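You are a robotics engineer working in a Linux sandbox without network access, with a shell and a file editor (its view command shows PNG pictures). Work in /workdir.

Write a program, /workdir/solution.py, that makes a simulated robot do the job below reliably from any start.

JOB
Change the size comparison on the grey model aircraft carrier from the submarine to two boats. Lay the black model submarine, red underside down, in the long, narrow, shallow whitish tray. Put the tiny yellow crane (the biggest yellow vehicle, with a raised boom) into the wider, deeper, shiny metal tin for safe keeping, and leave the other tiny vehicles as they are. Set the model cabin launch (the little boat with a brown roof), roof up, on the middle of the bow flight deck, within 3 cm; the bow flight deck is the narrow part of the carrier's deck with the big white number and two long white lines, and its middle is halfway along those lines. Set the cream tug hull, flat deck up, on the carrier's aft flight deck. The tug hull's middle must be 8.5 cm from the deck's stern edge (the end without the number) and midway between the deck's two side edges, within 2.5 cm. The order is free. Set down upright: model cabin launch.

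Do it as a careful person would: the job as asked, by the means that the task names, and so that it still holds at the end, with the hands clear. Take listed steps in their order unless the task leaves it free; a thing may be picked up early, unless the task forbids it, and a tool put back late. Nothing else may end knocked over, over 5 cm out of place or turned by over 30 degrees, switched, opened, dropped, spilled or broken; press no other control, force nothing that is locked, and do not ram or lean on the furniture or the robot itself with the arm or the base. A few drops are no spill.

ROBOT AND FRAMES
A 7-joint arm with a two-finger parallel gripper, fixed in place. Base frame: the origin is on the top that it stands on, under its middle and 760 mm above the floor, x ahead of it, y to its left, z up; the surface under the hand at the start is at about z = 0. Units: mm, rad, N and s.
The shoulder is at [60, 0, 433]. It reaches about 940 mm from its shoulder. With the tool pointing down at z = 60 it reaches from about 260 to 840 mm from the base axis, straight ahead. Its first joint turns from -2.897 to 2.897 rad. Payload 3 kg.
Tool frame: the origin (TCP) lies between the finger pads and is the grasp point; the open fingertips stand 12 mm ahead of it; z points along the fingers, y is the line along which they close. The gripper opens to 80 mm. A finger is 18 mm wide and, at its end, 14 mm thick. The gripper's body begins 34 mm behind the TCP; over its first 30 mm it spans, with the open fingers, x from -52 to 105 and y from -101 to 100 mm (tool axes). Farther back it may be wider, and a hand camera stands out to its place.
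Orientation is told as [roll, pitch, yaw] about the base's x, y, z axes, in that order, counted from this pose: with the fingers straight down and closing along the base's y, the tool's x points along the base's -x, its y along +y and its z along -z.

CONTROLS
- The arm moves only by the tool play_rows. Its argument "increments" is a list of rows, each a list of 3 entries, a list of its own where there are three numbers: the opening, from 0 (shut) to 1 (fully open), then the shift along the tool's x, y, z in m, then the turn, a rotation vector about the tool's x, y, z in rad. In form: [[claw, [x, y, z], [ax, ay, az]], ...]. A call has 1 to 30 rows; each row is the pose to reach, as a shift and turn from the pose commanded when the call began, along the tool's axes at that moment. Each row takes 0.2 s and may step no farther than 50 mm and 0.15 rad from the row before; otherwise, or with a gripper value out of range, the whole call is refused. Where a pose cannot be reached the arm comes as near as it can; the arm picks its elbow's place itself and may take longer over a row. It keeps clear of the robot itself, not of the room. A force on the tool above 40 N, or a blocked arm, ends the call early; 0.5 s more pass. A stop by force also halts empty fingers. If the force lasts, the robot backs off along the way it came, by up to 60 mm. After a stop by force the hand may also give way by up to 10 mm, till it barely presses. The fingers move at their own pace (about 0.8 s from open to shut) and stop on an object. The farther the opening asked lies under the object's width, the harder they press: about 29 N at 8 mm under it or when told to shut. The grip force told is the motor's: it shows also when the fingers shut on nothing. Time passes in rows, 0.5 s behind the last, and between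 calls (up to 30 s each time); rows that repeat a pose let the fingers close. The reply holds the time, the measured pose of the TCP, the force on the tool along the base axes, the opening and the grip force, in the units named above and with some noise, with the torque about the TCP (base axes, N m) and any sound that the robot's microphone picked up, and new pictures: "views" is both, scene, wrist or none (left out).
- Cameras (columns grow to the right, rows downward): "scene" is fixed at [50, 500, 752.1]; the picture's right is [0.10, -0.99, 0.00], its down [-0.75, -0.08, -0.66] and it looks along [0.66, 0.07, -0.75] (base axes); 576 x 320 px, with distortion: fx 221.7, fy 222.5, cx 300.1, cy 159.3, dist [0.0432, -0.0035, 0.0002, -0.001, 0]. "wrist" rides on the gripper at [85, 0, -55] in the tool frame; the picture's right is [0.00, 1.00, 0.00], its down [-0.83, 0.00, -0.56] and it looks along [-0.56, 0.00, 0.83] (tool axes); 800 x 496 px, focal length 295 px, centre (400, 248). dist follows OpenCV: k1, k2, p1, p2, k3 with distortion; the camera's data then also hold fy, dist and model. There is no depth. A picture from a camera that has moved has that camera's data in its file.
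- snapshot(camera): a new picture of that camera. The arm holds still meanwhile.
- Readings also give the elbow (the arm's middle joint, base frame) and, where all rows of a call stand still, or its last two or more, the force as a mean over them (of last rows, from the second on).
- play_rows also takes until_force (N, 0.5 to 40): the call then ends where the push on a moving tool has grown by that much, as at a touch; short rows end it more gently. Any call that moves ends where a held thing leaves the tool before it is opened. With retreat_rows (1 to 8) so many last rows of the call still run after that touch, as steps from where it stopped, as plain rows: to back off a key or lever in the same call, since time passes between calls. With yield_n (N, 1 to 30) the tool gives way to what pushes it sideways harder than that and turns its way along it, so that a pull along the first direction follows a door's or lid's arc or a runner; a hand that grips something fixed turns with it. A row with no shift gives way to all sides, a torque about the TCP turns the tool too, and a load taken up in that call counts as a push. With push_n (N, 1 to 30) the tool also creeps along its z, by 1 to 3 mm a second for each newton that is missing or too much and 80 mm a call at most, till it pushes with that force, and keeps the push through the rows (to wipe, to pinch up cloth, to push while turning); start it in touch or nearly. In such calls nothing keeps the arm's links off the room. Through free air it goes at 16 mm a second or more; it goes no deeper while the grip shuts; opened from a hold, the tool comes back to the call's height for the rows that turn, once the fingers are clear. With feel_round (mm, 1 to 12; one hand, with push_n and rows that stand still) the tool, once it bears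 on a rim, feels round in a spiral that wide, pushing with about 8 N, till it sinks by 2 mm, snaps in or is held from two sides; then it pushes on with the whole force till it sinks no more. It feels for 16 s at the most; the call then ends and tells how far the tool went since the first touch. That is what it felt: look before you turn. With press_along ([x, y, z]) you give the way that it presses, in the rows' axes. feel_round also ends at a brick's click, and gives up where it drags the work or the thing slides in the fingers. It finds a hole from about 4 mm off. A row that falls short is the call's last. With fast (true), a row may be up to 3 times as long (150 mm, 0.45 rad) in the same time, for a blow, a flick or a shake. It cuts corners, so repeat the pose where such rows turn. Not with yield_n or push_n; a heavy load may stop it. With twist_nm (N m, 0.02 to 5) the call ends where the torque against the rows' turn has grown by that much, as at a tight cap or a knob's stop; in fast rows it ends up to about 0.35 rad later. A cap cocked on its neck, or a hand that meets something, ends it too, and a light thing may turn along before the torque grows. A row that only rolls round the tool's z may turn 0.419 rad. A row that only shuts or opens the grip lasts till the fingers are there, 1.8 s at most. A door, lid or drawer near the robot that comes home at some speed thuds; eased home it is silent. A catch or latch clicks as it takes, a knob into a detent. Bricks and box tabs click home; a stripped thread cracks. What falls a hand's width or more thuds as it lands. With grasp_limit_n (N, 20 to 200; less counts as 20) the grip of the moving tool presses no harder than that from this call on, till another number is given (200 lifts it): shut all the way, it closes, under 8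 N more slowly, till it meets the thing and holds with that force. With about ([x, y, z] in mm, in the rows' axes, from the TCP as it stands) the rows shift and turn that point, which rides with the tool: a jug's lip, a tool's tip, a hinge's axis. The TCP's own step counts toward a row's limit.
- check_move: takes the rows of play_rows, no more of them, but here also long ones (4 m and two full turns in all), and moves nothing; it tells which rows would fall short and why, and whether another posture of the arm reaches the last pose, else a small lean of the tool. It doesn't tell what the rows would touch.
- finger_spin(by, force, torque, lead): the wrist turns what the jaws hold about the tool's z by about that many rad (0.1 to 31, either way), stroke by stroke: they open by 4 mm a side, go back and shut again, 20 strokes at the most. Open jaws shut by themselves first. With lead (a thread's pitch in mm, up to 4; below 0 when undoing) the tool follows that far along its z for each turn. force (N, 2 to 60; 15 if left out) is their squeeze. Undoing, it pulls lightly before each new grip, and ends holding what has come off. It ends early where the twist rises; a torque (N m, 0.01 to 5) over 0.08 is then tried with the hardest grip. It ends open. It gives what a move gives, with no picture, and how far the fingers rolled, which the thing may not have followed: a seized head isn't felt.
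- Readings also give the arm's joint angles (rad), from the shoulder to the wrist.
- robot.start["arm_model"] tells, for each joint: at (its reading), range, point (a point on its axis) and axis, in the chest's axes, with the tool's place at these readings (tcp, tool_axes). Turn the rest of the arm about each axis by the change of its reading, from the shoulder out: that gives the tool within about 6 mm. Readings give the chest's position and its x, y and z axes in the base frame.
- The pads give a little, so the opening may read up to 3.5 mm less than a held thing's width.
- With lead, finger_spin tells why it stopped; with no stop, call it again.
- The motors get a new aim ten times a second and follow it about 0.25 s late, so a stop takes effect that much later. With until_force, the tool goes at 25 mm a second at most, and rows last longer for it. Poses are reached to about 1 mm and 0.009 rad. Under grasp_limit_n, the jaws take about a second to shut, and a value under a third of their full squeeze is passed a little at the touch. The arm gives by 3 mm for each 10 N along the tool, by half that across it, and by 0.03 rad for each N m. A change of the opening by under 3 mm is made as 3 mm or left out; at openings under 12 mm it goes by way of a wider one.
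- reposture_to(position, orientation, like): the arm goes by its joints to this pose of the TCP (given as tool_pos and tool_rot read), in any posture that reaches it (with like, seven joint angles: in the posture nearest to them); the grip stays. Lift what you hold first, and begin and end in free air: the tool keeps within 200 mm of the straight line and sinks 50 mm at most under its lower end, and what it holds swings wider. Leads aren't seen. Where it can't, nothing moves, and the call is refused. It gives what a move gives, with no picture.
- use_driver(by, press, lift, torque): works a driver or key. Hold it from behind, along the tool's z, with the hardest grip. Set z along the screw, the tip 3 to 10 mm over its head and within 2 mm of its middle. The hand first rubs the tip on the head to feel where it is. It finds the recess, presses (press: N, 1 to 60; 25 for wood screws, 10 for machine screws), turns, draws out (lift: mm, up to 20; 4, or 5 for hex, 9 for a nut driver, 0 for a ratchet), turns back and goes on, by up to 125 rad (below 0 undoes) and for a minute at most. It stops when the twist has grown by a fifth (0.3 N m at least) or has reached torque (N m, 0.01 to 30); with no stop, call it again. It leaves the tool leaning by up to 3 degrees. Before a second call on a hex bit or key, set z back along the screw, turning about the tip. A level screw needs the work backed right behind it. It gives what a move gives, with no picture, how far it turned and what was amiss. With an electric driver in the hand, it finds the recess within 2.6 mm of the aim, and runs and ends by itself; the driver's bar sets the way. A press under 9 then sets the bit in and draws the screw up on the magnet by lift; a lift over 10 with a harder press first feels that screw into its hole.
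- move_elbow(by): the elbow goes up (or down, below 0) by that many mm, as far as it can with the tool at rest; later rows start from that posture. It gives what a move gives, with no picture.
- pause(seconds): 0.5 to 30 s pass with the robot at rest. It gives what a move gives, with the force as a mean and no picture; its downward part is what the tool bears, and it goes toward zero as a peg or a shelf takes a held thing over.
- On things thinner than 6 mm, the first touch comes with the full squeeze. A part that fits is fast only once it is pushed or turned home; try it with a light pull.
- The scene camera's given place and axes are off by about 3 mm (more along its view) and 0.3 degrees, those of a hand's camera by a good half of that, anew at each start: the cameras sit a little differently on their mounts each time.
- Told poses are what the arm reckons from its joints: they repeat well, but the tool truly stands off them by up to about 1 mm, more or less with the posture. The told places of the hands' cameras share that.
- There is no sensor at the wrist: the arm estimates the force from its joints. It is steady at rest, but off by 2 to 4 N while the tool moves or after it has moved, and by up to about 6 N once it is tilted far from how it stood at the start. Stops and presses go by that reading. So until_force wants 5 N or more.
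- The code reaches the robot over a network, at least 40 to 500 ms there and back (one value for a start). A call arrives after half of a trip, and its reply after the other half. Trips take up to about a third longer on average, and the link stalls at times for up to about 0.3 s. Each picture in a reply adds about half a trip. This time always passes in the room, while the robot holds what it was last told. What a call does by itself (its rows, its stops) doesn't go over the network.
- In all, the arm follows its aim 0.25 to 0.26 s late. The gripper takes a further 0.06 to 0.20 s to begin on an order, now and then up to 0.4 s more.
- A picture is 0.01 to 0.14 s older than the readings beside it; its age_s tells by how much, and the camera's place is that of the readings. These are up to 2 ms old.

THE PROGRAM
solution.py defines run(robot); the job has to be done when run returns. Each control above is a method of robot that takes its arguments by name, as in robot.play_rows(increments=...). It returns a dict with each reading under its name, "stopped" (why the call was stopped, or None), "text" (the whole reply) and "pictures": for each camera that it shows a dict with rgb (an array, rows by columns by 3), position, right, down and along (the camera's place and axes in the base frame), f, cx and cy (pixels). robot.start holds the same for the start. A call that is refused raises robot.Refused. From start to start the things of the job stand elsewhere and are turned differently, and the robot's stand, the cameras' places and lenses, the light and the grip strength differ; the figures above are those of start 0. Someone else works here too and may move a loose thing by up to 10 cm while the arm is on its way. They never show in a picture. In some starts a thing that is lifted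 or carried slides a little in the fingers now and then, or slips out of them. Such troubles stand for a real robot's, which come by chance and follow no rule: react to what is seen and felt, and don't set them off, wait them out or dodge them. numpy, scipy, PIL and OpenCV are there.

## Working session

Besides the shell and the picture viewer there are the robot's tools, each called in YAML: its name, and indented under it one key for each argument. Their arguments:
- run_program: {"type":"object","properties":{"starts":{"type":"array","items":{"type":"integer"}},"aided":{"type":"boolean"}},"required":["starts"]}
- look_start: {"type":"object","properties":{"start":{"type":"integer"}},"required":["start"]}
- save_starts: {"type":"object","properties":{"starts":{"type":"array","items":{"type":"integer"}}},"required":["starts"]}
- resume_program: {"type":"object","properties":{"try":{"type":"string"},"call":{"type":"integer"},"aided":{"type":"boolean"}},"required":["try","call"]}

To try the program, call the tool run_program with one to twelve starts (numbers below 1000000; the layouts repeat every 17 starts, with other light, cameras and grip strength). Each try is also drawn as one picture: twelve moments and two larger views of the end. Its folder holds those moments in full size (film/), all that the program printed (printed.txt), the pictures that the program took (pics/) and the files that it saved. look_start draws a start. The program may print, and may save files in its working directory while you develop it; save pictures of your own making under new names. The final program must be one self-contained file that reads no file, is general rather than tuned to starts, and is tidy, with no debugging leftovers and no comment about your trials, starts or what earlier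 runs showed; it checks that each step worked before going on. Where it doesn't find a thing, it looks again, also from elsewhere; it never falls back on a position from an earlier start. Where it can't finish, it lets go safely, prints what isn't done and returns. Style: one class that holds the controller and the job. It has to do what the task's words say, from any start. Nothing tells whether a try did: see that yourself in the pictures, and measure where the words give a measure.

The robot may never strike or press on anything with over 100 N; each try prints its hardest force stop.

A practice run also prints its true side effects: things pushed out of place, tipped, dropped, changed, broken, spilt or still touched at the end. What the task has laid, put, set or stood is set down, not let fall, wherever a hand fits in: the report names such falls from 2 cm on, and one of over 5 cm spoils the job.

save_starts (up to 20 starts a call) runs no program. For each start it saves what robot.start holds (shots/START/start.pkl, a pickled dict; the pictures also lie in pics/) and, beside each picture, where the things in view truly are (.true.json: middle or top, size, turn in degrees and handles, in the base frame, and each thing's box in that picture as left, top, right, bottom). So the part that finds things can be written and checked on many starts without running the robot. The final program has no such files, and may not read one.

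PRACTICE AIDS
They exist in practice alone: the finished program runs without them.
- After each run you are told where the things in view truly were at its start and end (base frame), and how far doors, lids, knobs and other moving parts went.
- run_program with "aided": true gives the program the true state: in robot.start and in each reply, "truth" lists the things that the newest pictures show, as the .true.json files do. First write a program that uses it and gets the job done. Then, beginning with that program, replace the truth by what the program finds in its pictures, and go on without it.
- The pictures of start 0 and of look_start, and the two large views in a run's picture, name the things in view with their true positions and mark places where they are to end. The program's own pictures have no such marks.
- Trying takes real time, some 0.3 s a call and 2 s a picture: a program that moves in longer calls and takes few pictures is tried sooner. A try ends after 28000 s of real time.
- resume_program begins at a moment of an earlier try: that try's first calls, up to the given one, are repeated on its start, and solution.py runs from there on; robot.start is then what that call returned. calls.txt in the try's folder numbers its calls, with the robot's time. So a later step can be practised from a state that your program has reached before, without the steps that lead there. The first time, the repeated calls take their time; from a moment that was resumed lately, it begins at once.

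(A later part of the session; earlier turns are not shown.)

run_program:
  starts: [0,1,2,8]
  aided: true

```text
start 0: the program ran to its end; ended at 132 s after 92 calls; force stops 0; side effects: submarine was dropped, not set down; picture: runs/005_start0/film.png
truly, at the start (base frame, mm): model submarine middle [619.0, 215.0, 99.0], turned -87.0 degrees; weighing tray top [324.0, 156.0, 1.0], turned -86.0 degrees; tiny crash crane middle [623.0, 388.0, 92.0], turned -90.0 degrees; offcut tin middle [394.0, 483.0, 14.0], turned -64.0 degrees; model cabin launch middle [249.0, 443.0, 16.0], turned -90.0 degrees; bow flight deck top [652.0, 580.0, 82.0], turned -90.0 degrees; tug hull middle [362.0, 682.0, 10.0], turned -85.0 degrees; aft flight deck top [638.0, 215.0, 82.0], turned -90.0 degrees; dial middle [520.0, -210.0, 48.0], turned to 0.0 degrees (shut 0.0, open 355.0); booklet cover middle [464.0, 130.0, 3.0], turned to -0.0 degrees (shut 0.0, open 180.0); instruction booklet middle [464.0, 130.0, 1.0], turned -91.0 degrees; plain light sprue rod middle [529.0, 141.0, 4.0], turned -90.0 degrees; kitchen timer middle [520.0, -210.0, 17.0], turned -90.0 degrees; light runner with three pins middle [518.0, 155.0, 5.0], turned -90.0 degrees; stubby thick light offcut middle [490.0, 162.0, 5.0], turned -90.0 degrees; thin dark sprue rod middle [497.0, 164.0, 4.0], turned -87.0 degrees
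truly, at the end (base frame, mm): model submarine middle [462.0, 176.0, 12.0], turned -37.0 degrees; weighing tray top [324.0, 156.0, 1.0], turned -86.0 degrees; tiny crash crane middle [395.0, 485.0, 14.0], turned -44.0 degrees; offcut tin middle [394.0, 483.0, 14.0], turned -64.0 degrees; model cabin launch middle [651.0, 580.0, 98.0], turned 90.0 degrees; bow flight deck top [652.0, 580.0, 82.0], turned -90.0 degrees; tug hull middle [341.0, 678.0, 10.0], turned -82.0 degrees; aft flight deck top [638.0, 215.0, 82.0], turned -90.0 degrees; tiny folded-wing radar plane middle [505.0, 403.0, 12.0], turned -90.0 degrees; sprue stub middle [501.0, 324.0, 2.0], turned -90.0 degrees; tiny tow tractor middle [507.0, 355.0, 4.0], turned -90.0 degrees; sprue stub middle [508.0, 365.0, 2.0], turned -90.0 degrees; tiny narrow delta jet middle [497.0, 436.0, 9.0], turned -90.0 degrees; sprue stub middle [514.0, 327.0, 2.0], turned -90.0 degrees; sprue corner middle [497.0, 263.0, 2.0], turned -90.0 degrees; tiny jet middle [190.0, 222.0, 4.0], turned -90.0 degrees
truly, parts that move: dial turns from 0 (shut) to 355 (open) degrees: 0 at the start, 0 to 0 on the way, 0 at the end; booklet cover turns from 0 (shut) to 180 (open) degrees: -0 at the start, -0 to -0 on the way, -0 at the end; turntable platter turns from 0 (shut) to 360 (open) degrees: -0 at the start, -0 to -0 on the way, -0 at the end; kitchen scale tare button slides from 0 (shut) to 2 (open) mm: -0 at the start, -0 to -0 on the way, -0 at the end
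  0.     0.002 -0.001]
 108.9 at grasp err [-0.2    0.4    0.818  0.     0.002 -0.001]
 110.4    TRUTH moved tug hull [362.0, 682.0, 10.0] -85.0 -> [342.0, 678.0, 10.0] -81.0 1 tcp [362.8, 682.0, 26.5]
 110.4    inhand closed [ 4.8 17.  20.2] dyaw -176.5 tilt 1 w 0.0 F 21.7 [1.4, 0.8, 2.1]
 112.3    inhand lifted [10.4 10.3 52.3] dyaw -177.4 tilt 0 w 0.0 F 21.5 [0.9, 0.8, -0.1]
 117.4    inhand over [-433.6  233.1  287. ] dyaw -172.3 tilt 0 w 0.0 F 21.2 [0.0, -0.5, -0.2]
 119.1    inhand low [-439.   242.2  258.5] dyaw -172.4 tilt 0 w 0.0 F 20.7 [-0.9, 1.7, 0.1]
 122.1 set err [ 0.103  1.07  -0.1   -0.002 -0.005  0.005]
 122.1    inhand set [-442.   242.7  240.7] dyaw -172.8 tilt 0 w 0.0 F 21.5 [-0.2, 0.9, -0.9]
 123.5    inhand open [-442.   243.5  240.4] dyaw -172.7 tilt 0 w 12.0 F 0.0 [0.0, 0.6, -0.9]
 126.0 result tug {'name': 'tug hull', 'centre': [341.0, 678.0, 10.0], 'size': [100.0, 36.0, 20.0], 'yaw': -82.0, 'tilt': 0, 'foot_top_z': [0.0, 20.0]} goal [637.  214.   82.    1.6]

start 1: the program ran to its end; ended at 118 s after 74 calls; force stops 0; side effects: none; picture: runs/005_start1/film.png
truly, at the start (base frame, mm): model submarine middle [619.0, 165.0, 99.0], turned -87.0 degrees; weighing tray top [320.0, 162.0, 1.0], turned 87.0 degrees; tiny crash crane middle [623.0, 338.0, 92.0], turned -90.0 degrees; offcut tin middle [389.0, 455.0, 14.0], turned -88.0 degrees; model cabin launch middle [238.0, 159.0, 16.0], turned -90.0 degrees; bow flight deck top [652.0, 530.0, 82.0], turned -90.0 degrees; tug hull middle [355.0, 587.0, 10.0], turned -85.0 degrees; aft flight deck top [638.0, 165.0, 82.0], turned -90.0 degrees; booklet cover middle [464.0, 80.0, 3.0], turned to -0.0 degrees (shut 0.0, open 180.0); instruction booklet middle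 [464.0, 80.0, 1.0], turned -91.0 degrees; plain light sprue rod middle [529.0, 91.0, 4.0], turned -90.0 degrees; light runner with three pins middle [518.0, 105.0, 5.0], turned -90.0 degrees; stubby thick light offcut middle [490.0, 112.0, 5.0], turned -90.0 degrees; thin dark sprue rod middle [497.0, 114.0, 4.0], turned -87.0 degrees; dial middle [520.0, -260.0, 48.0], turned to 0.0 degrees (shut 0.0, open 355.0); long light runner with a short branch middle [508.0, 130.0, 5.0], turned -90.0 degrees
truly, at the end (base frame, mm): model submarine middle [320.0, 163.0, 21.0], turned -93.0 degrees; weighing tray top [320.0, 162.0, 1.0], turned 87.0 degrees; tiny crash crane middle [389.0, 456.0, 14.0], turned -67.0 degrees; offcut tin middle [389.0, 455.0, 14.0], turned -88.0 degrees; model cabin launch middle [238.0, 159.0, 16.0], turned -90.0 degrees; bow flight deck top [652.0, 530.0, 82.0], turned -90.0 degrees; tug hull middle [637.0, 164.0, 92.0], turned -90.0 degrees; aft flight deck top [638.0, 165.0, 82.0], turned -90.0 degrees; tiny folded-wing radar plane middle [505.0, 353.0, 12.0], turned -90.0 degrees; tiny narrow delta jet middle [497.0, 386.0, 9.0], turned -90.0 degrees; weighing tray middle [320.0, 162.0, 7.0], turned 87.0 degrees; tiny tow tractor middle [507.0, 305.0, 4.0], turned -90.0 degrees; sprue stub middle [508.0, 315.0, 2.0], turned -90.0 degrees; tiny short-winged fighter middle [498.0, 424.0, 8.0], turned -90.0 degrees; sprue stub middle [501.0, 274.0, 2.0], turned -90.0 degrees; aircraft sprue middle [524.0, 406.0, 18.0], turned -90.0 degrees
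truly, parts that move: booklet cover turns from 0 (shut) to 180 (open) degrees: -0 at the start, -0 to -0 on the way, -0 at the end; dial turns from 0 (shut) to 355 (open) degrees: 0 at the start, 0 to 0 on the way, 0 at the end; kitchen scale tare button slides from 0 (shut) to 2 (open) mm: -0 at the start, -0 to -0 on the way, -0 at the end
  0.     1.66] [637.   164.    96.5    0.     0.     1.57]
  78.5 check every row is in reach
  90.4 at grasp err [-0.4    0.2    0.2    0.    -0.003 -0.002]
  91.7 at grasp err [-0.4    0.1    0.1    0.    -0.003 -0.002]
  93.3    inhand closed [-0.1  0.5  4.5] dyaw 179.7 tilt 0 w 34.5 F 36.2 [-1.3, -0.2, 0.5]
  95.6    inhand lifted [-0.3 -0.6  4.3] dyaw 179.7 tilt 0 w 34.5 F 36.2 [-0.8, 1.2, -2.3]
 101.0    inhand over [0.  0.1 4.2] dyaw 179.7 tilt 0 w 34.5 F 36.3 [-0.5, 1.9, -0.2]
 103.3    inhand low [-0.1 -0.1  4.3] dyaw 179.7 tilt 0 w 34.5 F 36.2 [-2.1, -1.0, -0.7]
 106.5 set err [-0.589  0.343  0.8    0.     0.004  0.   ]
 106.5    inhand set [ 0.2 -0.1  4.3] dyaw 179.7 tilt 0 w 34.5 F 35.6 [-0.7, 0.4, -1.1]
 108.3    inhand open [ 0.1 -0.1  5.3] dyaw 179.7 tilt 0 w 46.4 F 0.0 [-1.2, 0.2, -1.7]
 110.9 result tug {'name': 'tug hull', 'centre': [637.0, 164.0, 92.0], 'size': [100.0, 36.0, 20.0], 'yaw': -90.0, 'tilt': 0, 'foot_top_z': [82.0, 102.0]} goal [637.  164.   82.    1.6]

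start 2: the program crashed; ended at 100 s after 98 calls; force stops 0; side effects: submarine broken; picture: runs/005_start2/film.png
truly, at the start (base frame, mm): model submarine middle [619.0, 265.0, 99.0], turned -87.0 degrees; weighing tray top [290.0, 229.0, 1.0], turned 105.0 degrees; tiny crash crane middle [623.0, 438.0, 92.0], turned -90.0 degrees; offcut tin middle [350.0, 530.0, 14.0], turned 0.0 degrees; model cabin launch middle [418.0, 354.0, 16.0], turned -90.0 degrees; bow flight deck top [652.0, 630.0, 82.0], turned -90.0 degrees; tug hull middle [372.0, 746.0, 10.0], turned -85.0 degrees; aft flight deck top [638.0, 265.0, 82.0], turned -90.0 degrees; weighing tray middle [290.0, 229.0, 7.0], turned 105.0 degrees; spare runner middle [190.0, 270.0, 2.0], turned -90.0 degrees; sprue corner middle [497.0, 312.0, 2.0], turned -90.0 degrees; thin dark sprue rod middle [492.0, 235.0, 4.0], turned -90.0 degrees; long light runner with a long branch middle [497.0, 236.0, 5.0], turned -90.0 degrees; stubby thick light offcut middle [490.0, 212.0, 5.0], turned -90.0 degrees; booklet cover middle [464.0, 180.0, 3.0], turned to -0.0 degrees (shut 0.0, open 180.0); instruction booklet middle [464.0, 180.0, 1.0], turned -91.0 degrees
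truly, at the end (base frame, mm): model submarine middle [7250.0, -602.0, -60743.0], turned -87.0 degrees; weighing tray top [290.0, 229.0, 1.0], turned 105.0 degrees; offcut tin middle [350.0, 530.0, 14.0], turned 0.0 degrees; model cabin launch middle [418.0, 354.0, 16.0], turned -90.0 degrees; bow flight deck top [652.0, 630.0, 82.0], turned -90.0 degrees; tug hull middle [372.0, 746.0, 10.0], turned -85.0 degrees; aft flight deck top [638.0, 265.0, 82.0], turned -90.0 degrees; tiny tow tractor middle [497.0, 384.0, 3.0], turned -90.0 degrees; sprue stub middle [501.0, 374.0, 2.0], turned -90.0 degrees; sprue corner middle [497.0, 312.0, 2.0], turned -90.0 degrees; sprue stub middle [514.0, 377.0, 2.0], turned -90.0 degrees; tiny tow tractor middle [507.0, 405.0, 4.0], turned -90.0 degrees; tiny forklift middle [518.0, 386.0, 5.0], turned -90.0 degrees; sprue stub middle [508.0, 415.0, 2.0], turned -90.0 degrees; sprue stub middle [531.0, 382.0, 7.0], turned -90.0 degrees; short thin dark sprue rod middle [498.0, 277.0, 4.0], turned -90.0 degrees
truly, parts that move: booklet cover turns from 0 (shut) to 180 (open) degrees: -0 at the start, -0 to -0 on the way, -0 at the end; dial turns from 0 (shut) to 355 (open) degrees: 0 at the start, 0 to 0 on the way, 0 at the end
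[637.   264.   103.74  -0.12  -0.44   1.57]
  83.2 check would fall short: row 1, 2, 3, 4, 5, 6, 7, 8, 9, 10, 11, 12 (row 1: joint 5, 6 at its end (1 is at the shoulder); short by 10.0 mm and 0.035 rad; another posture of the arm reaches the last pose)
  83.2   option 47.6 (0, -10, -13) [372.   746.    24.88  -0.23  -0.17   1.66] [637.   264.   106.88  -0.23  -0.17   1.57]
  83.2 check would fall short: row 1, 2, 3, 4, 5, 6, 7, 8, 9, 10, 11, 12 (row 1: joint 5, 6 at its end (1 is at the shoulder); short by 9.0 mm and 0.035 rad; another posture of the arm reaches the last pose)
  83.2   option 48.6 (3.141592653589793, 18, 13) [372.   746.    25.39   0.23   0.31   4.8 ] [637.   264.   107.39   0.23   0.31   1.57]
  83.2 check would fall short: row 4, 5, 6, 7, 8, 9, 10, 11, 12, 13, 14, 15, 16, 17, 18, 19 (row 4: joint 5, 6 at its end (1 is at the shoulder); short by 68.0 mm and 0.332 rad; another posture of the arm reaches 
  83.2 TROUBLE tug no plan
  99.8 SHORT [596.24 458.71 288.58   0.     0.6    3.02] clock: 99.8; tool_pos: [434.9, 362.4, 105.9]; tool_rot: [0.082, 0.536, 2.845]; ft_force: [3.8, 1.6, -0.5]; moment: [-0.04, 0.49, 0.01]; gripper_width: 80.1; grip_force: 0.0; joint angles: [1.384, 1.005, -0.435, 1.648, 2.808, -0.572, 1.74]; elbow: [151.0, 294.9, 538.8]; out of reach, approached as far as the arm can: row 2 (row 2: joint 5, 6 at its end (1 is at the shoulder); short by 33.0 mm and 0.017 rad); joints allow a turn about the tool's z of: [0.349, -5.411]; chest position: [-0.1, -0.1, 432.8]; chest axes: [[1.0, 0.0, 0.0], [0.0, 1.0, 0.0], [0.0, 0.0, 1.0]]
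Traceback (most recent call last):
  File "solution.py", line 329, in run
    Job(robot).run()
    ~~~~~~~~~~~~~~^^
  File "solution.py", line 324, in run
    self.look_at(placed(self.places['carrier'], [0, 0, 0]), 300, 'end_carrier')
    ~~~~~~~~~~~~^^^^^^^^^^^^^^^^^^^^^^^^^^^^^^^^^^^^^^^^^^^^^^^^^^^^^^^^^^^^^^^
  File "solution.py", line 191, in look_at
    self.travel(min(opts, key=lambda p: self.strain(p) + 40 * (0.6 - p[4]) + 4 * abs(p[5] - now[5])))
    ~~~~~~~~~~~^^^^^^^^^^^^^^^^^^^^^^^^^^^^^^^^^^^^^^^^^^^^^^^^^^^^^^^^^^^^^^^^^^^^^^^^^^^^^^^^^^^^^^
  File "solution.py", line 182, in travel
    if why: raise Trouble(why)
            ^^^^^^^^^^^^^^^^^^
<run_path>.Trouble: short

start 8: the program crashed; ended at 80 s after 61 calls; force stops 0; side effects: none; picture: runs/005_start8/film.png
truly, at the start (base frame, mm): model submarine middle [625.0, -250.0, 99.0], turned -132.0 degrees; weighing tray top [402.0, -52.0, 1.0], turned 62.0 degrees; tiny crash crane middle [751.0, -131.0, 92.0], turned -135.0 degrees; offcut tin middle [668.0, 141.0, 14.0], turned -60.0 degrees; model cabin launch middle [587.0, -20.0, 16.0], turned -135.0 degrees; bow flight deck top [907.0, -15.0, 82.0], turned -135.0 degrees; tug hull middle [798.0, 268.0, 10.0], turned -130.0 degrees; aft flight deck top [639.0, -264.0, 82.0], turned -135.0 degrees; tiny folded-wing radar plane middle [677.0, -36.0, 12.0], turned -135.0 degrees; tiny narrow delta jet middle [695.0, -7.0, 9.0], turned -135.0 degrees; weighing tray middle [402.0, -52.0, 7.0], turned 62.0 degrees; tiny short-winged fighter middle [722.0, 18.0, 8.0], turned -135.0 degrees; tiny wide-winged bomber middle [720.0, -54.0, 28.0], turned -135.0 degrees; aircraft sprue middle [728.0, -13.0, 18.0], turned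 -135.0 degrees; spare runner middle [325.0, 57.0, 2.0], turned -135.0 degrees; dark runner with a side branch middle [719.0, -5.0, 2.0], turned -135.0 degrees
truly, at the end (base frame, mm): model submarine middle [514.0, -107.0, 9.0], turned -123.0 degrees; weighing tray top [402.0, -52.0, 1.0], turned 62.0 degrees; tiny crash crane middle [706.0, -178.0, 92.0], turned -134.0 degrees; offcut tin middle [668.0, 141.0, 14.0], turned -60.0 degrees; model cabin launch middle [907.0, -17.0, 98.0], turned -139.0 degrees; bow flight deck top [907.0, -15.0, 82.0], turned -135.0 degrees; tug hull middle [798.0, 268.0, 10.0], turned -130.0 degrees; aft flight deck top [639.0, -264.0, 82.0], turned -135.0 degrees; sprue stub middle [820.0, -68.0, 88.0], turned -135.0 degrees; tiny fire truck middle [812.0, -73.0, 89.0], turned -135.0 degrees; tiny tow tractor middle [797.0, -106.0, 87.0], turned -135.0 degrees; history plaque middle [839.0, 25.0, 26.0], turned -135.0 degrees; tiny mid-size delta jet middle [781.0, 10.0, 26.0], turned -135.0 degrees; tiny swept-wing attack jet middle [759.0, -11.0, 26.0], turned -136.0 degrees; model aircraft carrier middle [771.0, -128.0, 96.0], turned -135.0 degrees; wooden display base middle [791.0, -128.0, 15.0], turned -135.0 degrees
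truly, parts that move: booklet cover turns from 0 (shut) to 180 (open) degrees: -0 at the start, -0 to -0 on the way, -0 at the end
 fall short: row 3, 4, 5, 6, 7, 8, 9, 10, 11, 12, 13, 14, 15, 16, 17, 18, 19, 20, 21, 22, 23, 24, 25, 26, 27, 28, 29, 30 (row 3: the arm is stretched; short by 14.0 mm and 0.279 rad; another post
  75.9 TROUBLE tug no plan
  75.9 plan tug 2 cpu 0.3
  75.9   option 42.0 (3.141592653589793, 10, 13) [798.   268.    24.88   0.23   0.17   4.01] [ 637.59 -264.    106.88    0.23    0.17    0.79]
  75.9 check would fall short: row 3, 4, 5, 6, 7, 8, 9, 10, 11, 12, 13, 14, 15, 16, 17, 18, 19, 20, 21, 22, 23, 24, 25, 26, 27, 28 (row 3: the arm is stretched; short by 14.0 mm and 0.279 rad; another posture of t
  75.9   option 47.9 (3.141592653589793, 0, 13) [798.   268.    23.64   0.23   0.     4.01] [ 637.59 -264.    105.64    0.23    0.      0.79]
  75.9 check would fall short: row 3, 4, 5, 6, 7, 8, 9, 10, 11, 12, 13, 14, 15, 16, 17, 18, 19, 20, 21, 22, 23, 24, 25, 26, 27, 28, 29, 30 (row 3: the arm is stretched; short by 14.0 mm and 0.279 rad; another post
  75.9 TROUBLE tug no plan
  80.4 SHORT [816.89 -70.86 259.36   0.03   0.58   0.3 ] clock: 80.4; tool_pos: [883.4, -31.2, 206.3]; tool_rot: [0.094, 0.531, -1.674]; ft_force: [-0.3, -0.5, 0.1]; moment: [0.2, 0.02, -0.04]; gripper_width: 79.6; grip_force: 0.1; joint angles: [-0.18, 1.351, 0.105, 0.527, 0.459, 1.227, 1.391]; elbow: [383.0, -49.9, 422.0]; out of reach, approached as far as the arm can: row 8 (row 8: the arm is stretched; short by 4.0 mm and 0.105 rad); joints allow a turn about the tool's z of: [0.698, -5.236]; chest position: [0.1, 0.1, 433.1]; chest axes: [[1.0, 0.0, 0.0], [0.0, 1.0, 0.0], [0.0, 0.0, 1.0]]
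Traceback (most recent call last):
  File "solution.py", line 329, in run
    Job(robot).run()
    ~~~~~~~~~~~~~~^^
  File "solution.py", line 324, in run
    self.look_at(placed(self.places['carrier'], [0, 0, 0]), 300, 'end_carrier')
    ~~~~~~~~~~~~^^^^^^^^^^^^^^^^^^^^^^^^^^^^^^^^^^^^^^^^^^^^^^^^^^^^^^^^^^^^^^^
  File "solution.py", line 191, in look_at
    self.travel(min(opts, key=lambda p: self.strain(p) + 40 * (0.6 - p[4]) + 4 * abs(p[5] - now[5])))
    ~~~~~~~~~~~^^^^^^^^^^^^^^^^^^^^^^^^^^^^^^^^^^^^^^^^^^^^^^^^^^^^^^^^^^^^^^^^^^^^^^^^^^^^^^^^^^^^^^
  File "solution.py", line 182, in travel
    if why: raise Trouble(why)
            ^^^^^^^^^^^^^^^^^^
<run_path>.Trouble: short
```

```bash
cd /workdir/runs; for r in 005_start0 005_start2 005_start8 005_start1; do echo == $r; grep -v "^$" $r/printed.txt | grep -v "option\|check\|grasp err" | cut -c1-190 | head -14; done; grep -h "crane" 005_start8/printed.txt | cut -c1-200 | head; grep -A4 "plan launch" 005_start1/printed.txt | cut -c1-200| head -5;  grep -A1 "plan tug" 005_start0/printed.txt | cut -c1-200| head -5
```

```text
== 005_start0
  15.3 plan submarine 10 cpu 0.0
  25.0    inhand closed [39.  -0.4 14.5] dyaw -180.0 tilt 0 w 3.6 F 29.2 [1.3, 0.9, 0.9]
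  26.9    inhand lifted [39.  -0.4 14.4] dyaw -180.0 tilt 0 w 3.6 F 29.2 [0.1, 0.6, -0.4]
  28.7 STOPPED stopped in row 4: the held thing left the tool; the commanded pose is now the measured one [530.3, 249.3, 130.9] [-1.0, -0.3, -0.1] 0.0 stopped in row 4: the held thing left t
  28.7    inhand lost [ 69.6  73.6 118. ] dyaw -130.4 tilt 111 w 0.0 F 20.3 [-1.0, -0.3, -0.1]
  31.0 lost {'name': 'model submarine', 'centre': [462.0, 176.0, 12.0], 'size': [150.0, 24.0, 34.0], 'yaw': -37.0, 'tilt': 111, 'foot_top_z': [-9.0, 32.0]}
  31.0 TROUBLE submarine stopped in row 4: the held thing left the tool; the commanded pose is now the measured one
  33.8 plan crane 8 cpu 0.0
  48.3    inhand closed [1.3 1.  5. ] dyaw -25.2 tilt 0 w 6.4 F 28.9 [-0.6, 0.5, 0.2]
  50.2    inhand lifted [0.9 0.3 4.8] dyaw -25.2 tilt 0 w 6.4 F 29.0 [-0.5, 1.8, 0.6]
  53.1    inhand over [0.7 0.6 4.3] dyaw -24.9 tilt 0 w 6.4 F 28.9 [0.9, -0.1, -1.2]
  55.0    inhand low [0.7 1.1 5.2] dyaw -25.3 tilt 0 w 6.4 F 28.9 [0.5, 0.0, 0.7]
  57.9 STOPPED stopped in row 9: the force on the tool changed by as much as was asked; the commanded pose now lies on the row's line, as far along as the tool got [395.2, 483.9, 19.0] [-1.3
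  57.9 set err [0.28  0.845 3.    0.    0.    0.004]
== 005_start2
  16.1 plan submarine 10 cpu 0.0
  26.5    TRUTH moved model submarine [619.0, 265.0, 99.0] -87.0 -> [7250.0, -602.0, -60743.0] -87.0 1 tcp [617.2, 303.8, 113.5]
  26.5    inhand closed [  987.5 -6580.2 60860.9] dyaw -179.8 tilt 1 w 12.0 F 37.3 [2.1, 1.5, -0.7]
  28.2    inhand lifted [  987.4 -6579.9 60896.6] dyaw -179.8 tilt 1 w 12.0 F 36.8 [1.6, -1.0, -0.9]
  31.4    inhand over [ 2498.2 -6396.1 60842.8] dyaw 168.2 tilt 1 w 12.0 F 37.1 [1.1, 0.1, -0.8]
  32.9    inhand low [ 2498.3 -6395.  60814.1] dyaw 168.2 tilt 1 w 12.0 F 36.4 [2.7, 0.7, 0.3]
  35.6 set err [-0.272 -0.878  0.1    0.    -0.002 -0.   ]
  35.6    inhand set [ 2497.2 -6517.5 60781. ] dyaw 168.2 tilt 1 w 12.0 F 36.8 [2.7, 1.2, -0.9]
  36.7    inhand open [ 2497.2 -6517.5 60781. ] dyaw 168.2 tilt 1 w 24.0 F 0.0 [2.7, 1.1, -0.6]
  39.1 result submarine {'name': 'model submarine', 'centre': [7250.0, -602.0, -60743.0], 'size': [150.0, 24.0, 34.0], 'yaw': -87.0, 'tilt': 1, 'foot_top_z': [-60760.0, -60725.0]} goal [290.
  41.6 plan crane 8 cpu 0.0
  55.0    inhand closed [1.1 0.2 4.9] dyaw -24.9 tilt 0 w 6.3 F 36.9 [1.1, 0.1, 1.2]
  56.7    inhand lifted [1.5 0.9 4.2] dyaw -24.9 tilt 0 w 6.3 F 37.5 [1.9, 0.5, -2.5]
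  59.9    inhand over [1.7 0.5 5.6] dyaw -24.8 tilt 0 w 6.3 F 36.9 [2.6, 0.6, -0.6]
== 005_start8
  16.1 plan submarine 10 cpu 0.0
  25.7    inhand closed [39.  -0.  15.3] dyaw -179.7 tilt 0 w 3.4 F 21.0 [-0.7, -1.7, 0.4]
  27.5    inhand lifted [39.3 -0.6 15. ] dyaw -179.7 tilt 0 w 3.4 F 21.0 [-0.4, 0.3, -1.6]
  29.8 STOPPED stopped in row 8: the held thing left the tool; the commanded pose is now the measured one [512.3, -74.8, 111.0] [0.4, -0.1, -0.3] 0.0 stopped in row 8: the held thing left th
  29.8    inhand lost [ 26.5 -18.6 102. ] dyaw -179.7 tilt 111 w 0.0 F 16.8 [0.4, -0.1, -0.3]
  31.9 lost {'name': 'model submarine', 'centre': [514.0, -107.0, 9.0], 'size': [150.0, 24.0, 34.0], 'yaw': -123.0, 'tilt': 111, 'foot_top_z': [-12.0, 31.0]}
  31.9 TROUBLE submarine stopped in row 8: the held thing left the tool; the commanded pose is now the measured one
  34.6 plan crane 8 cpu 0.0
  42.1    TRUTH moved tiny crash crane [751.0, -131.0, 92.0] -135.0 -> [706.0, -178.0, 92.0] -134.0 0 tcp [750.6, -132.5, 176.0]
  42.1 plan crane 0 cpu 0.1
  42.1 TROUBLE crane no plan
  46.0 plan crane 0 cpu 0.1
  46.0 TROUBLE crane no plan
  47.3 plan crane 0 cpu 0.1
== 005_start1
  15.9 plan submarine 10 cpu 0.0
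  27.5    inhand closed [37.4  0.5 14. ] dyaw -179.9 tilt 1 w 3.5 F 36.0 [-0.8, -0.3, 1.1]
  29.9    inhand lifted [38.1 -0.1 13.8] dyaw -179.9 tilt 1 w 3.5 F 36.2 [-0.5, 0.6, 0.1]
  33.6    inhand over [37.6  0.4 13.8] dyaw -180.0 tilt 0 w 3.5 F 36.3 [0.0, -0.5, 1.0]
  35.8    inhand low [37.9  0.2 13.6] dyaw -179.9 tilt 0 w 3.5 F 36.1 [-0.9, 0.0, -1.0]
  39.2 STOPPED stopped in row 10: the force on the tool changed by as much as was asked; the commanded pose now lies on the row's line, as far along as the tool got [323.2, 201.1, 35.5] [-1.
  39.2 set err [ 0.489  0.874  2.9    0.    -0.002  0.001]
  39.2    inhand set [38.3  0.1 14.2] dyaw -179.9 tilt 0 w 3.5 F 36.0 [-1.3, -0.9, -0.2]
  40.7    inhand open [38.  -0.1 13.9] dyaw -179.9 tilt 1 w 15.7 F 0.2 [-1.3, -0.7, -0.7]
  43.3 result submarine {'name': 'model submarine', 'centre': [320.0, 163.0, 21.0], 'size': [150.0, 24.0, 34.0], 'yaw': -93.0, 'tilt': 1, 'foot_top_z': [4.0, 39.0]} goal [320.  162.    1.3  
  46.6 plan crane 8 cpu 0.0
  63.0    inhand closed [ 0.6 -0.   4.7] dyaw -24.4 tilt 0 w 6.4 F 36.0 [-0.6, -0.5, -0.8]
  65.4    inhand lifted [1.  0.3 4.3] dyaw -24.3 tilt 0 w 6.4 F 36.3 [0.0, 1.7, -2.0]
  68.9    inhand over [0.8 0.1 4.1] dyaw -25.4 tilt 0 w 6.4 F 36.2 [1.1, -1.0, -1.6]
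  34.6 plan crane 8 cpu 0.0
  42.1    TRUTH moved tiny crash crane [751.0, -131.0, 92.0] -135.0 -> [706.0, -178.0, 92.0] -134.0 0 tcp [750.6, -132.5, 176.0]
  42.1 plan crane 0 cpu 0.1
  42.1 TROUBLE crane no plan
  46.0 plan crane 0 cpu 0.1
  46.0 TROUBLE crane no plan
  47.3 plan crane 0 cpu 0.1
  47.3 TROUBLE crane no plan
  78.5 plan launch 0 cpu 0.1
  78.5 TROUBLE launch no plan
  78.5 plan launch 0 cpu 0.1
  78.5 TROUBLE launch no plan
  78.5 plan launch 0 cpu 0.1
  94.7 plan tug 6 cpu 0.2
  94.7   option 35.8 (3.141592653589793, 0, 13) [362.   682.    23.64   0.23   0.     4.8 ] [637.   214.   105.64   0.23   0.     1.57]
```

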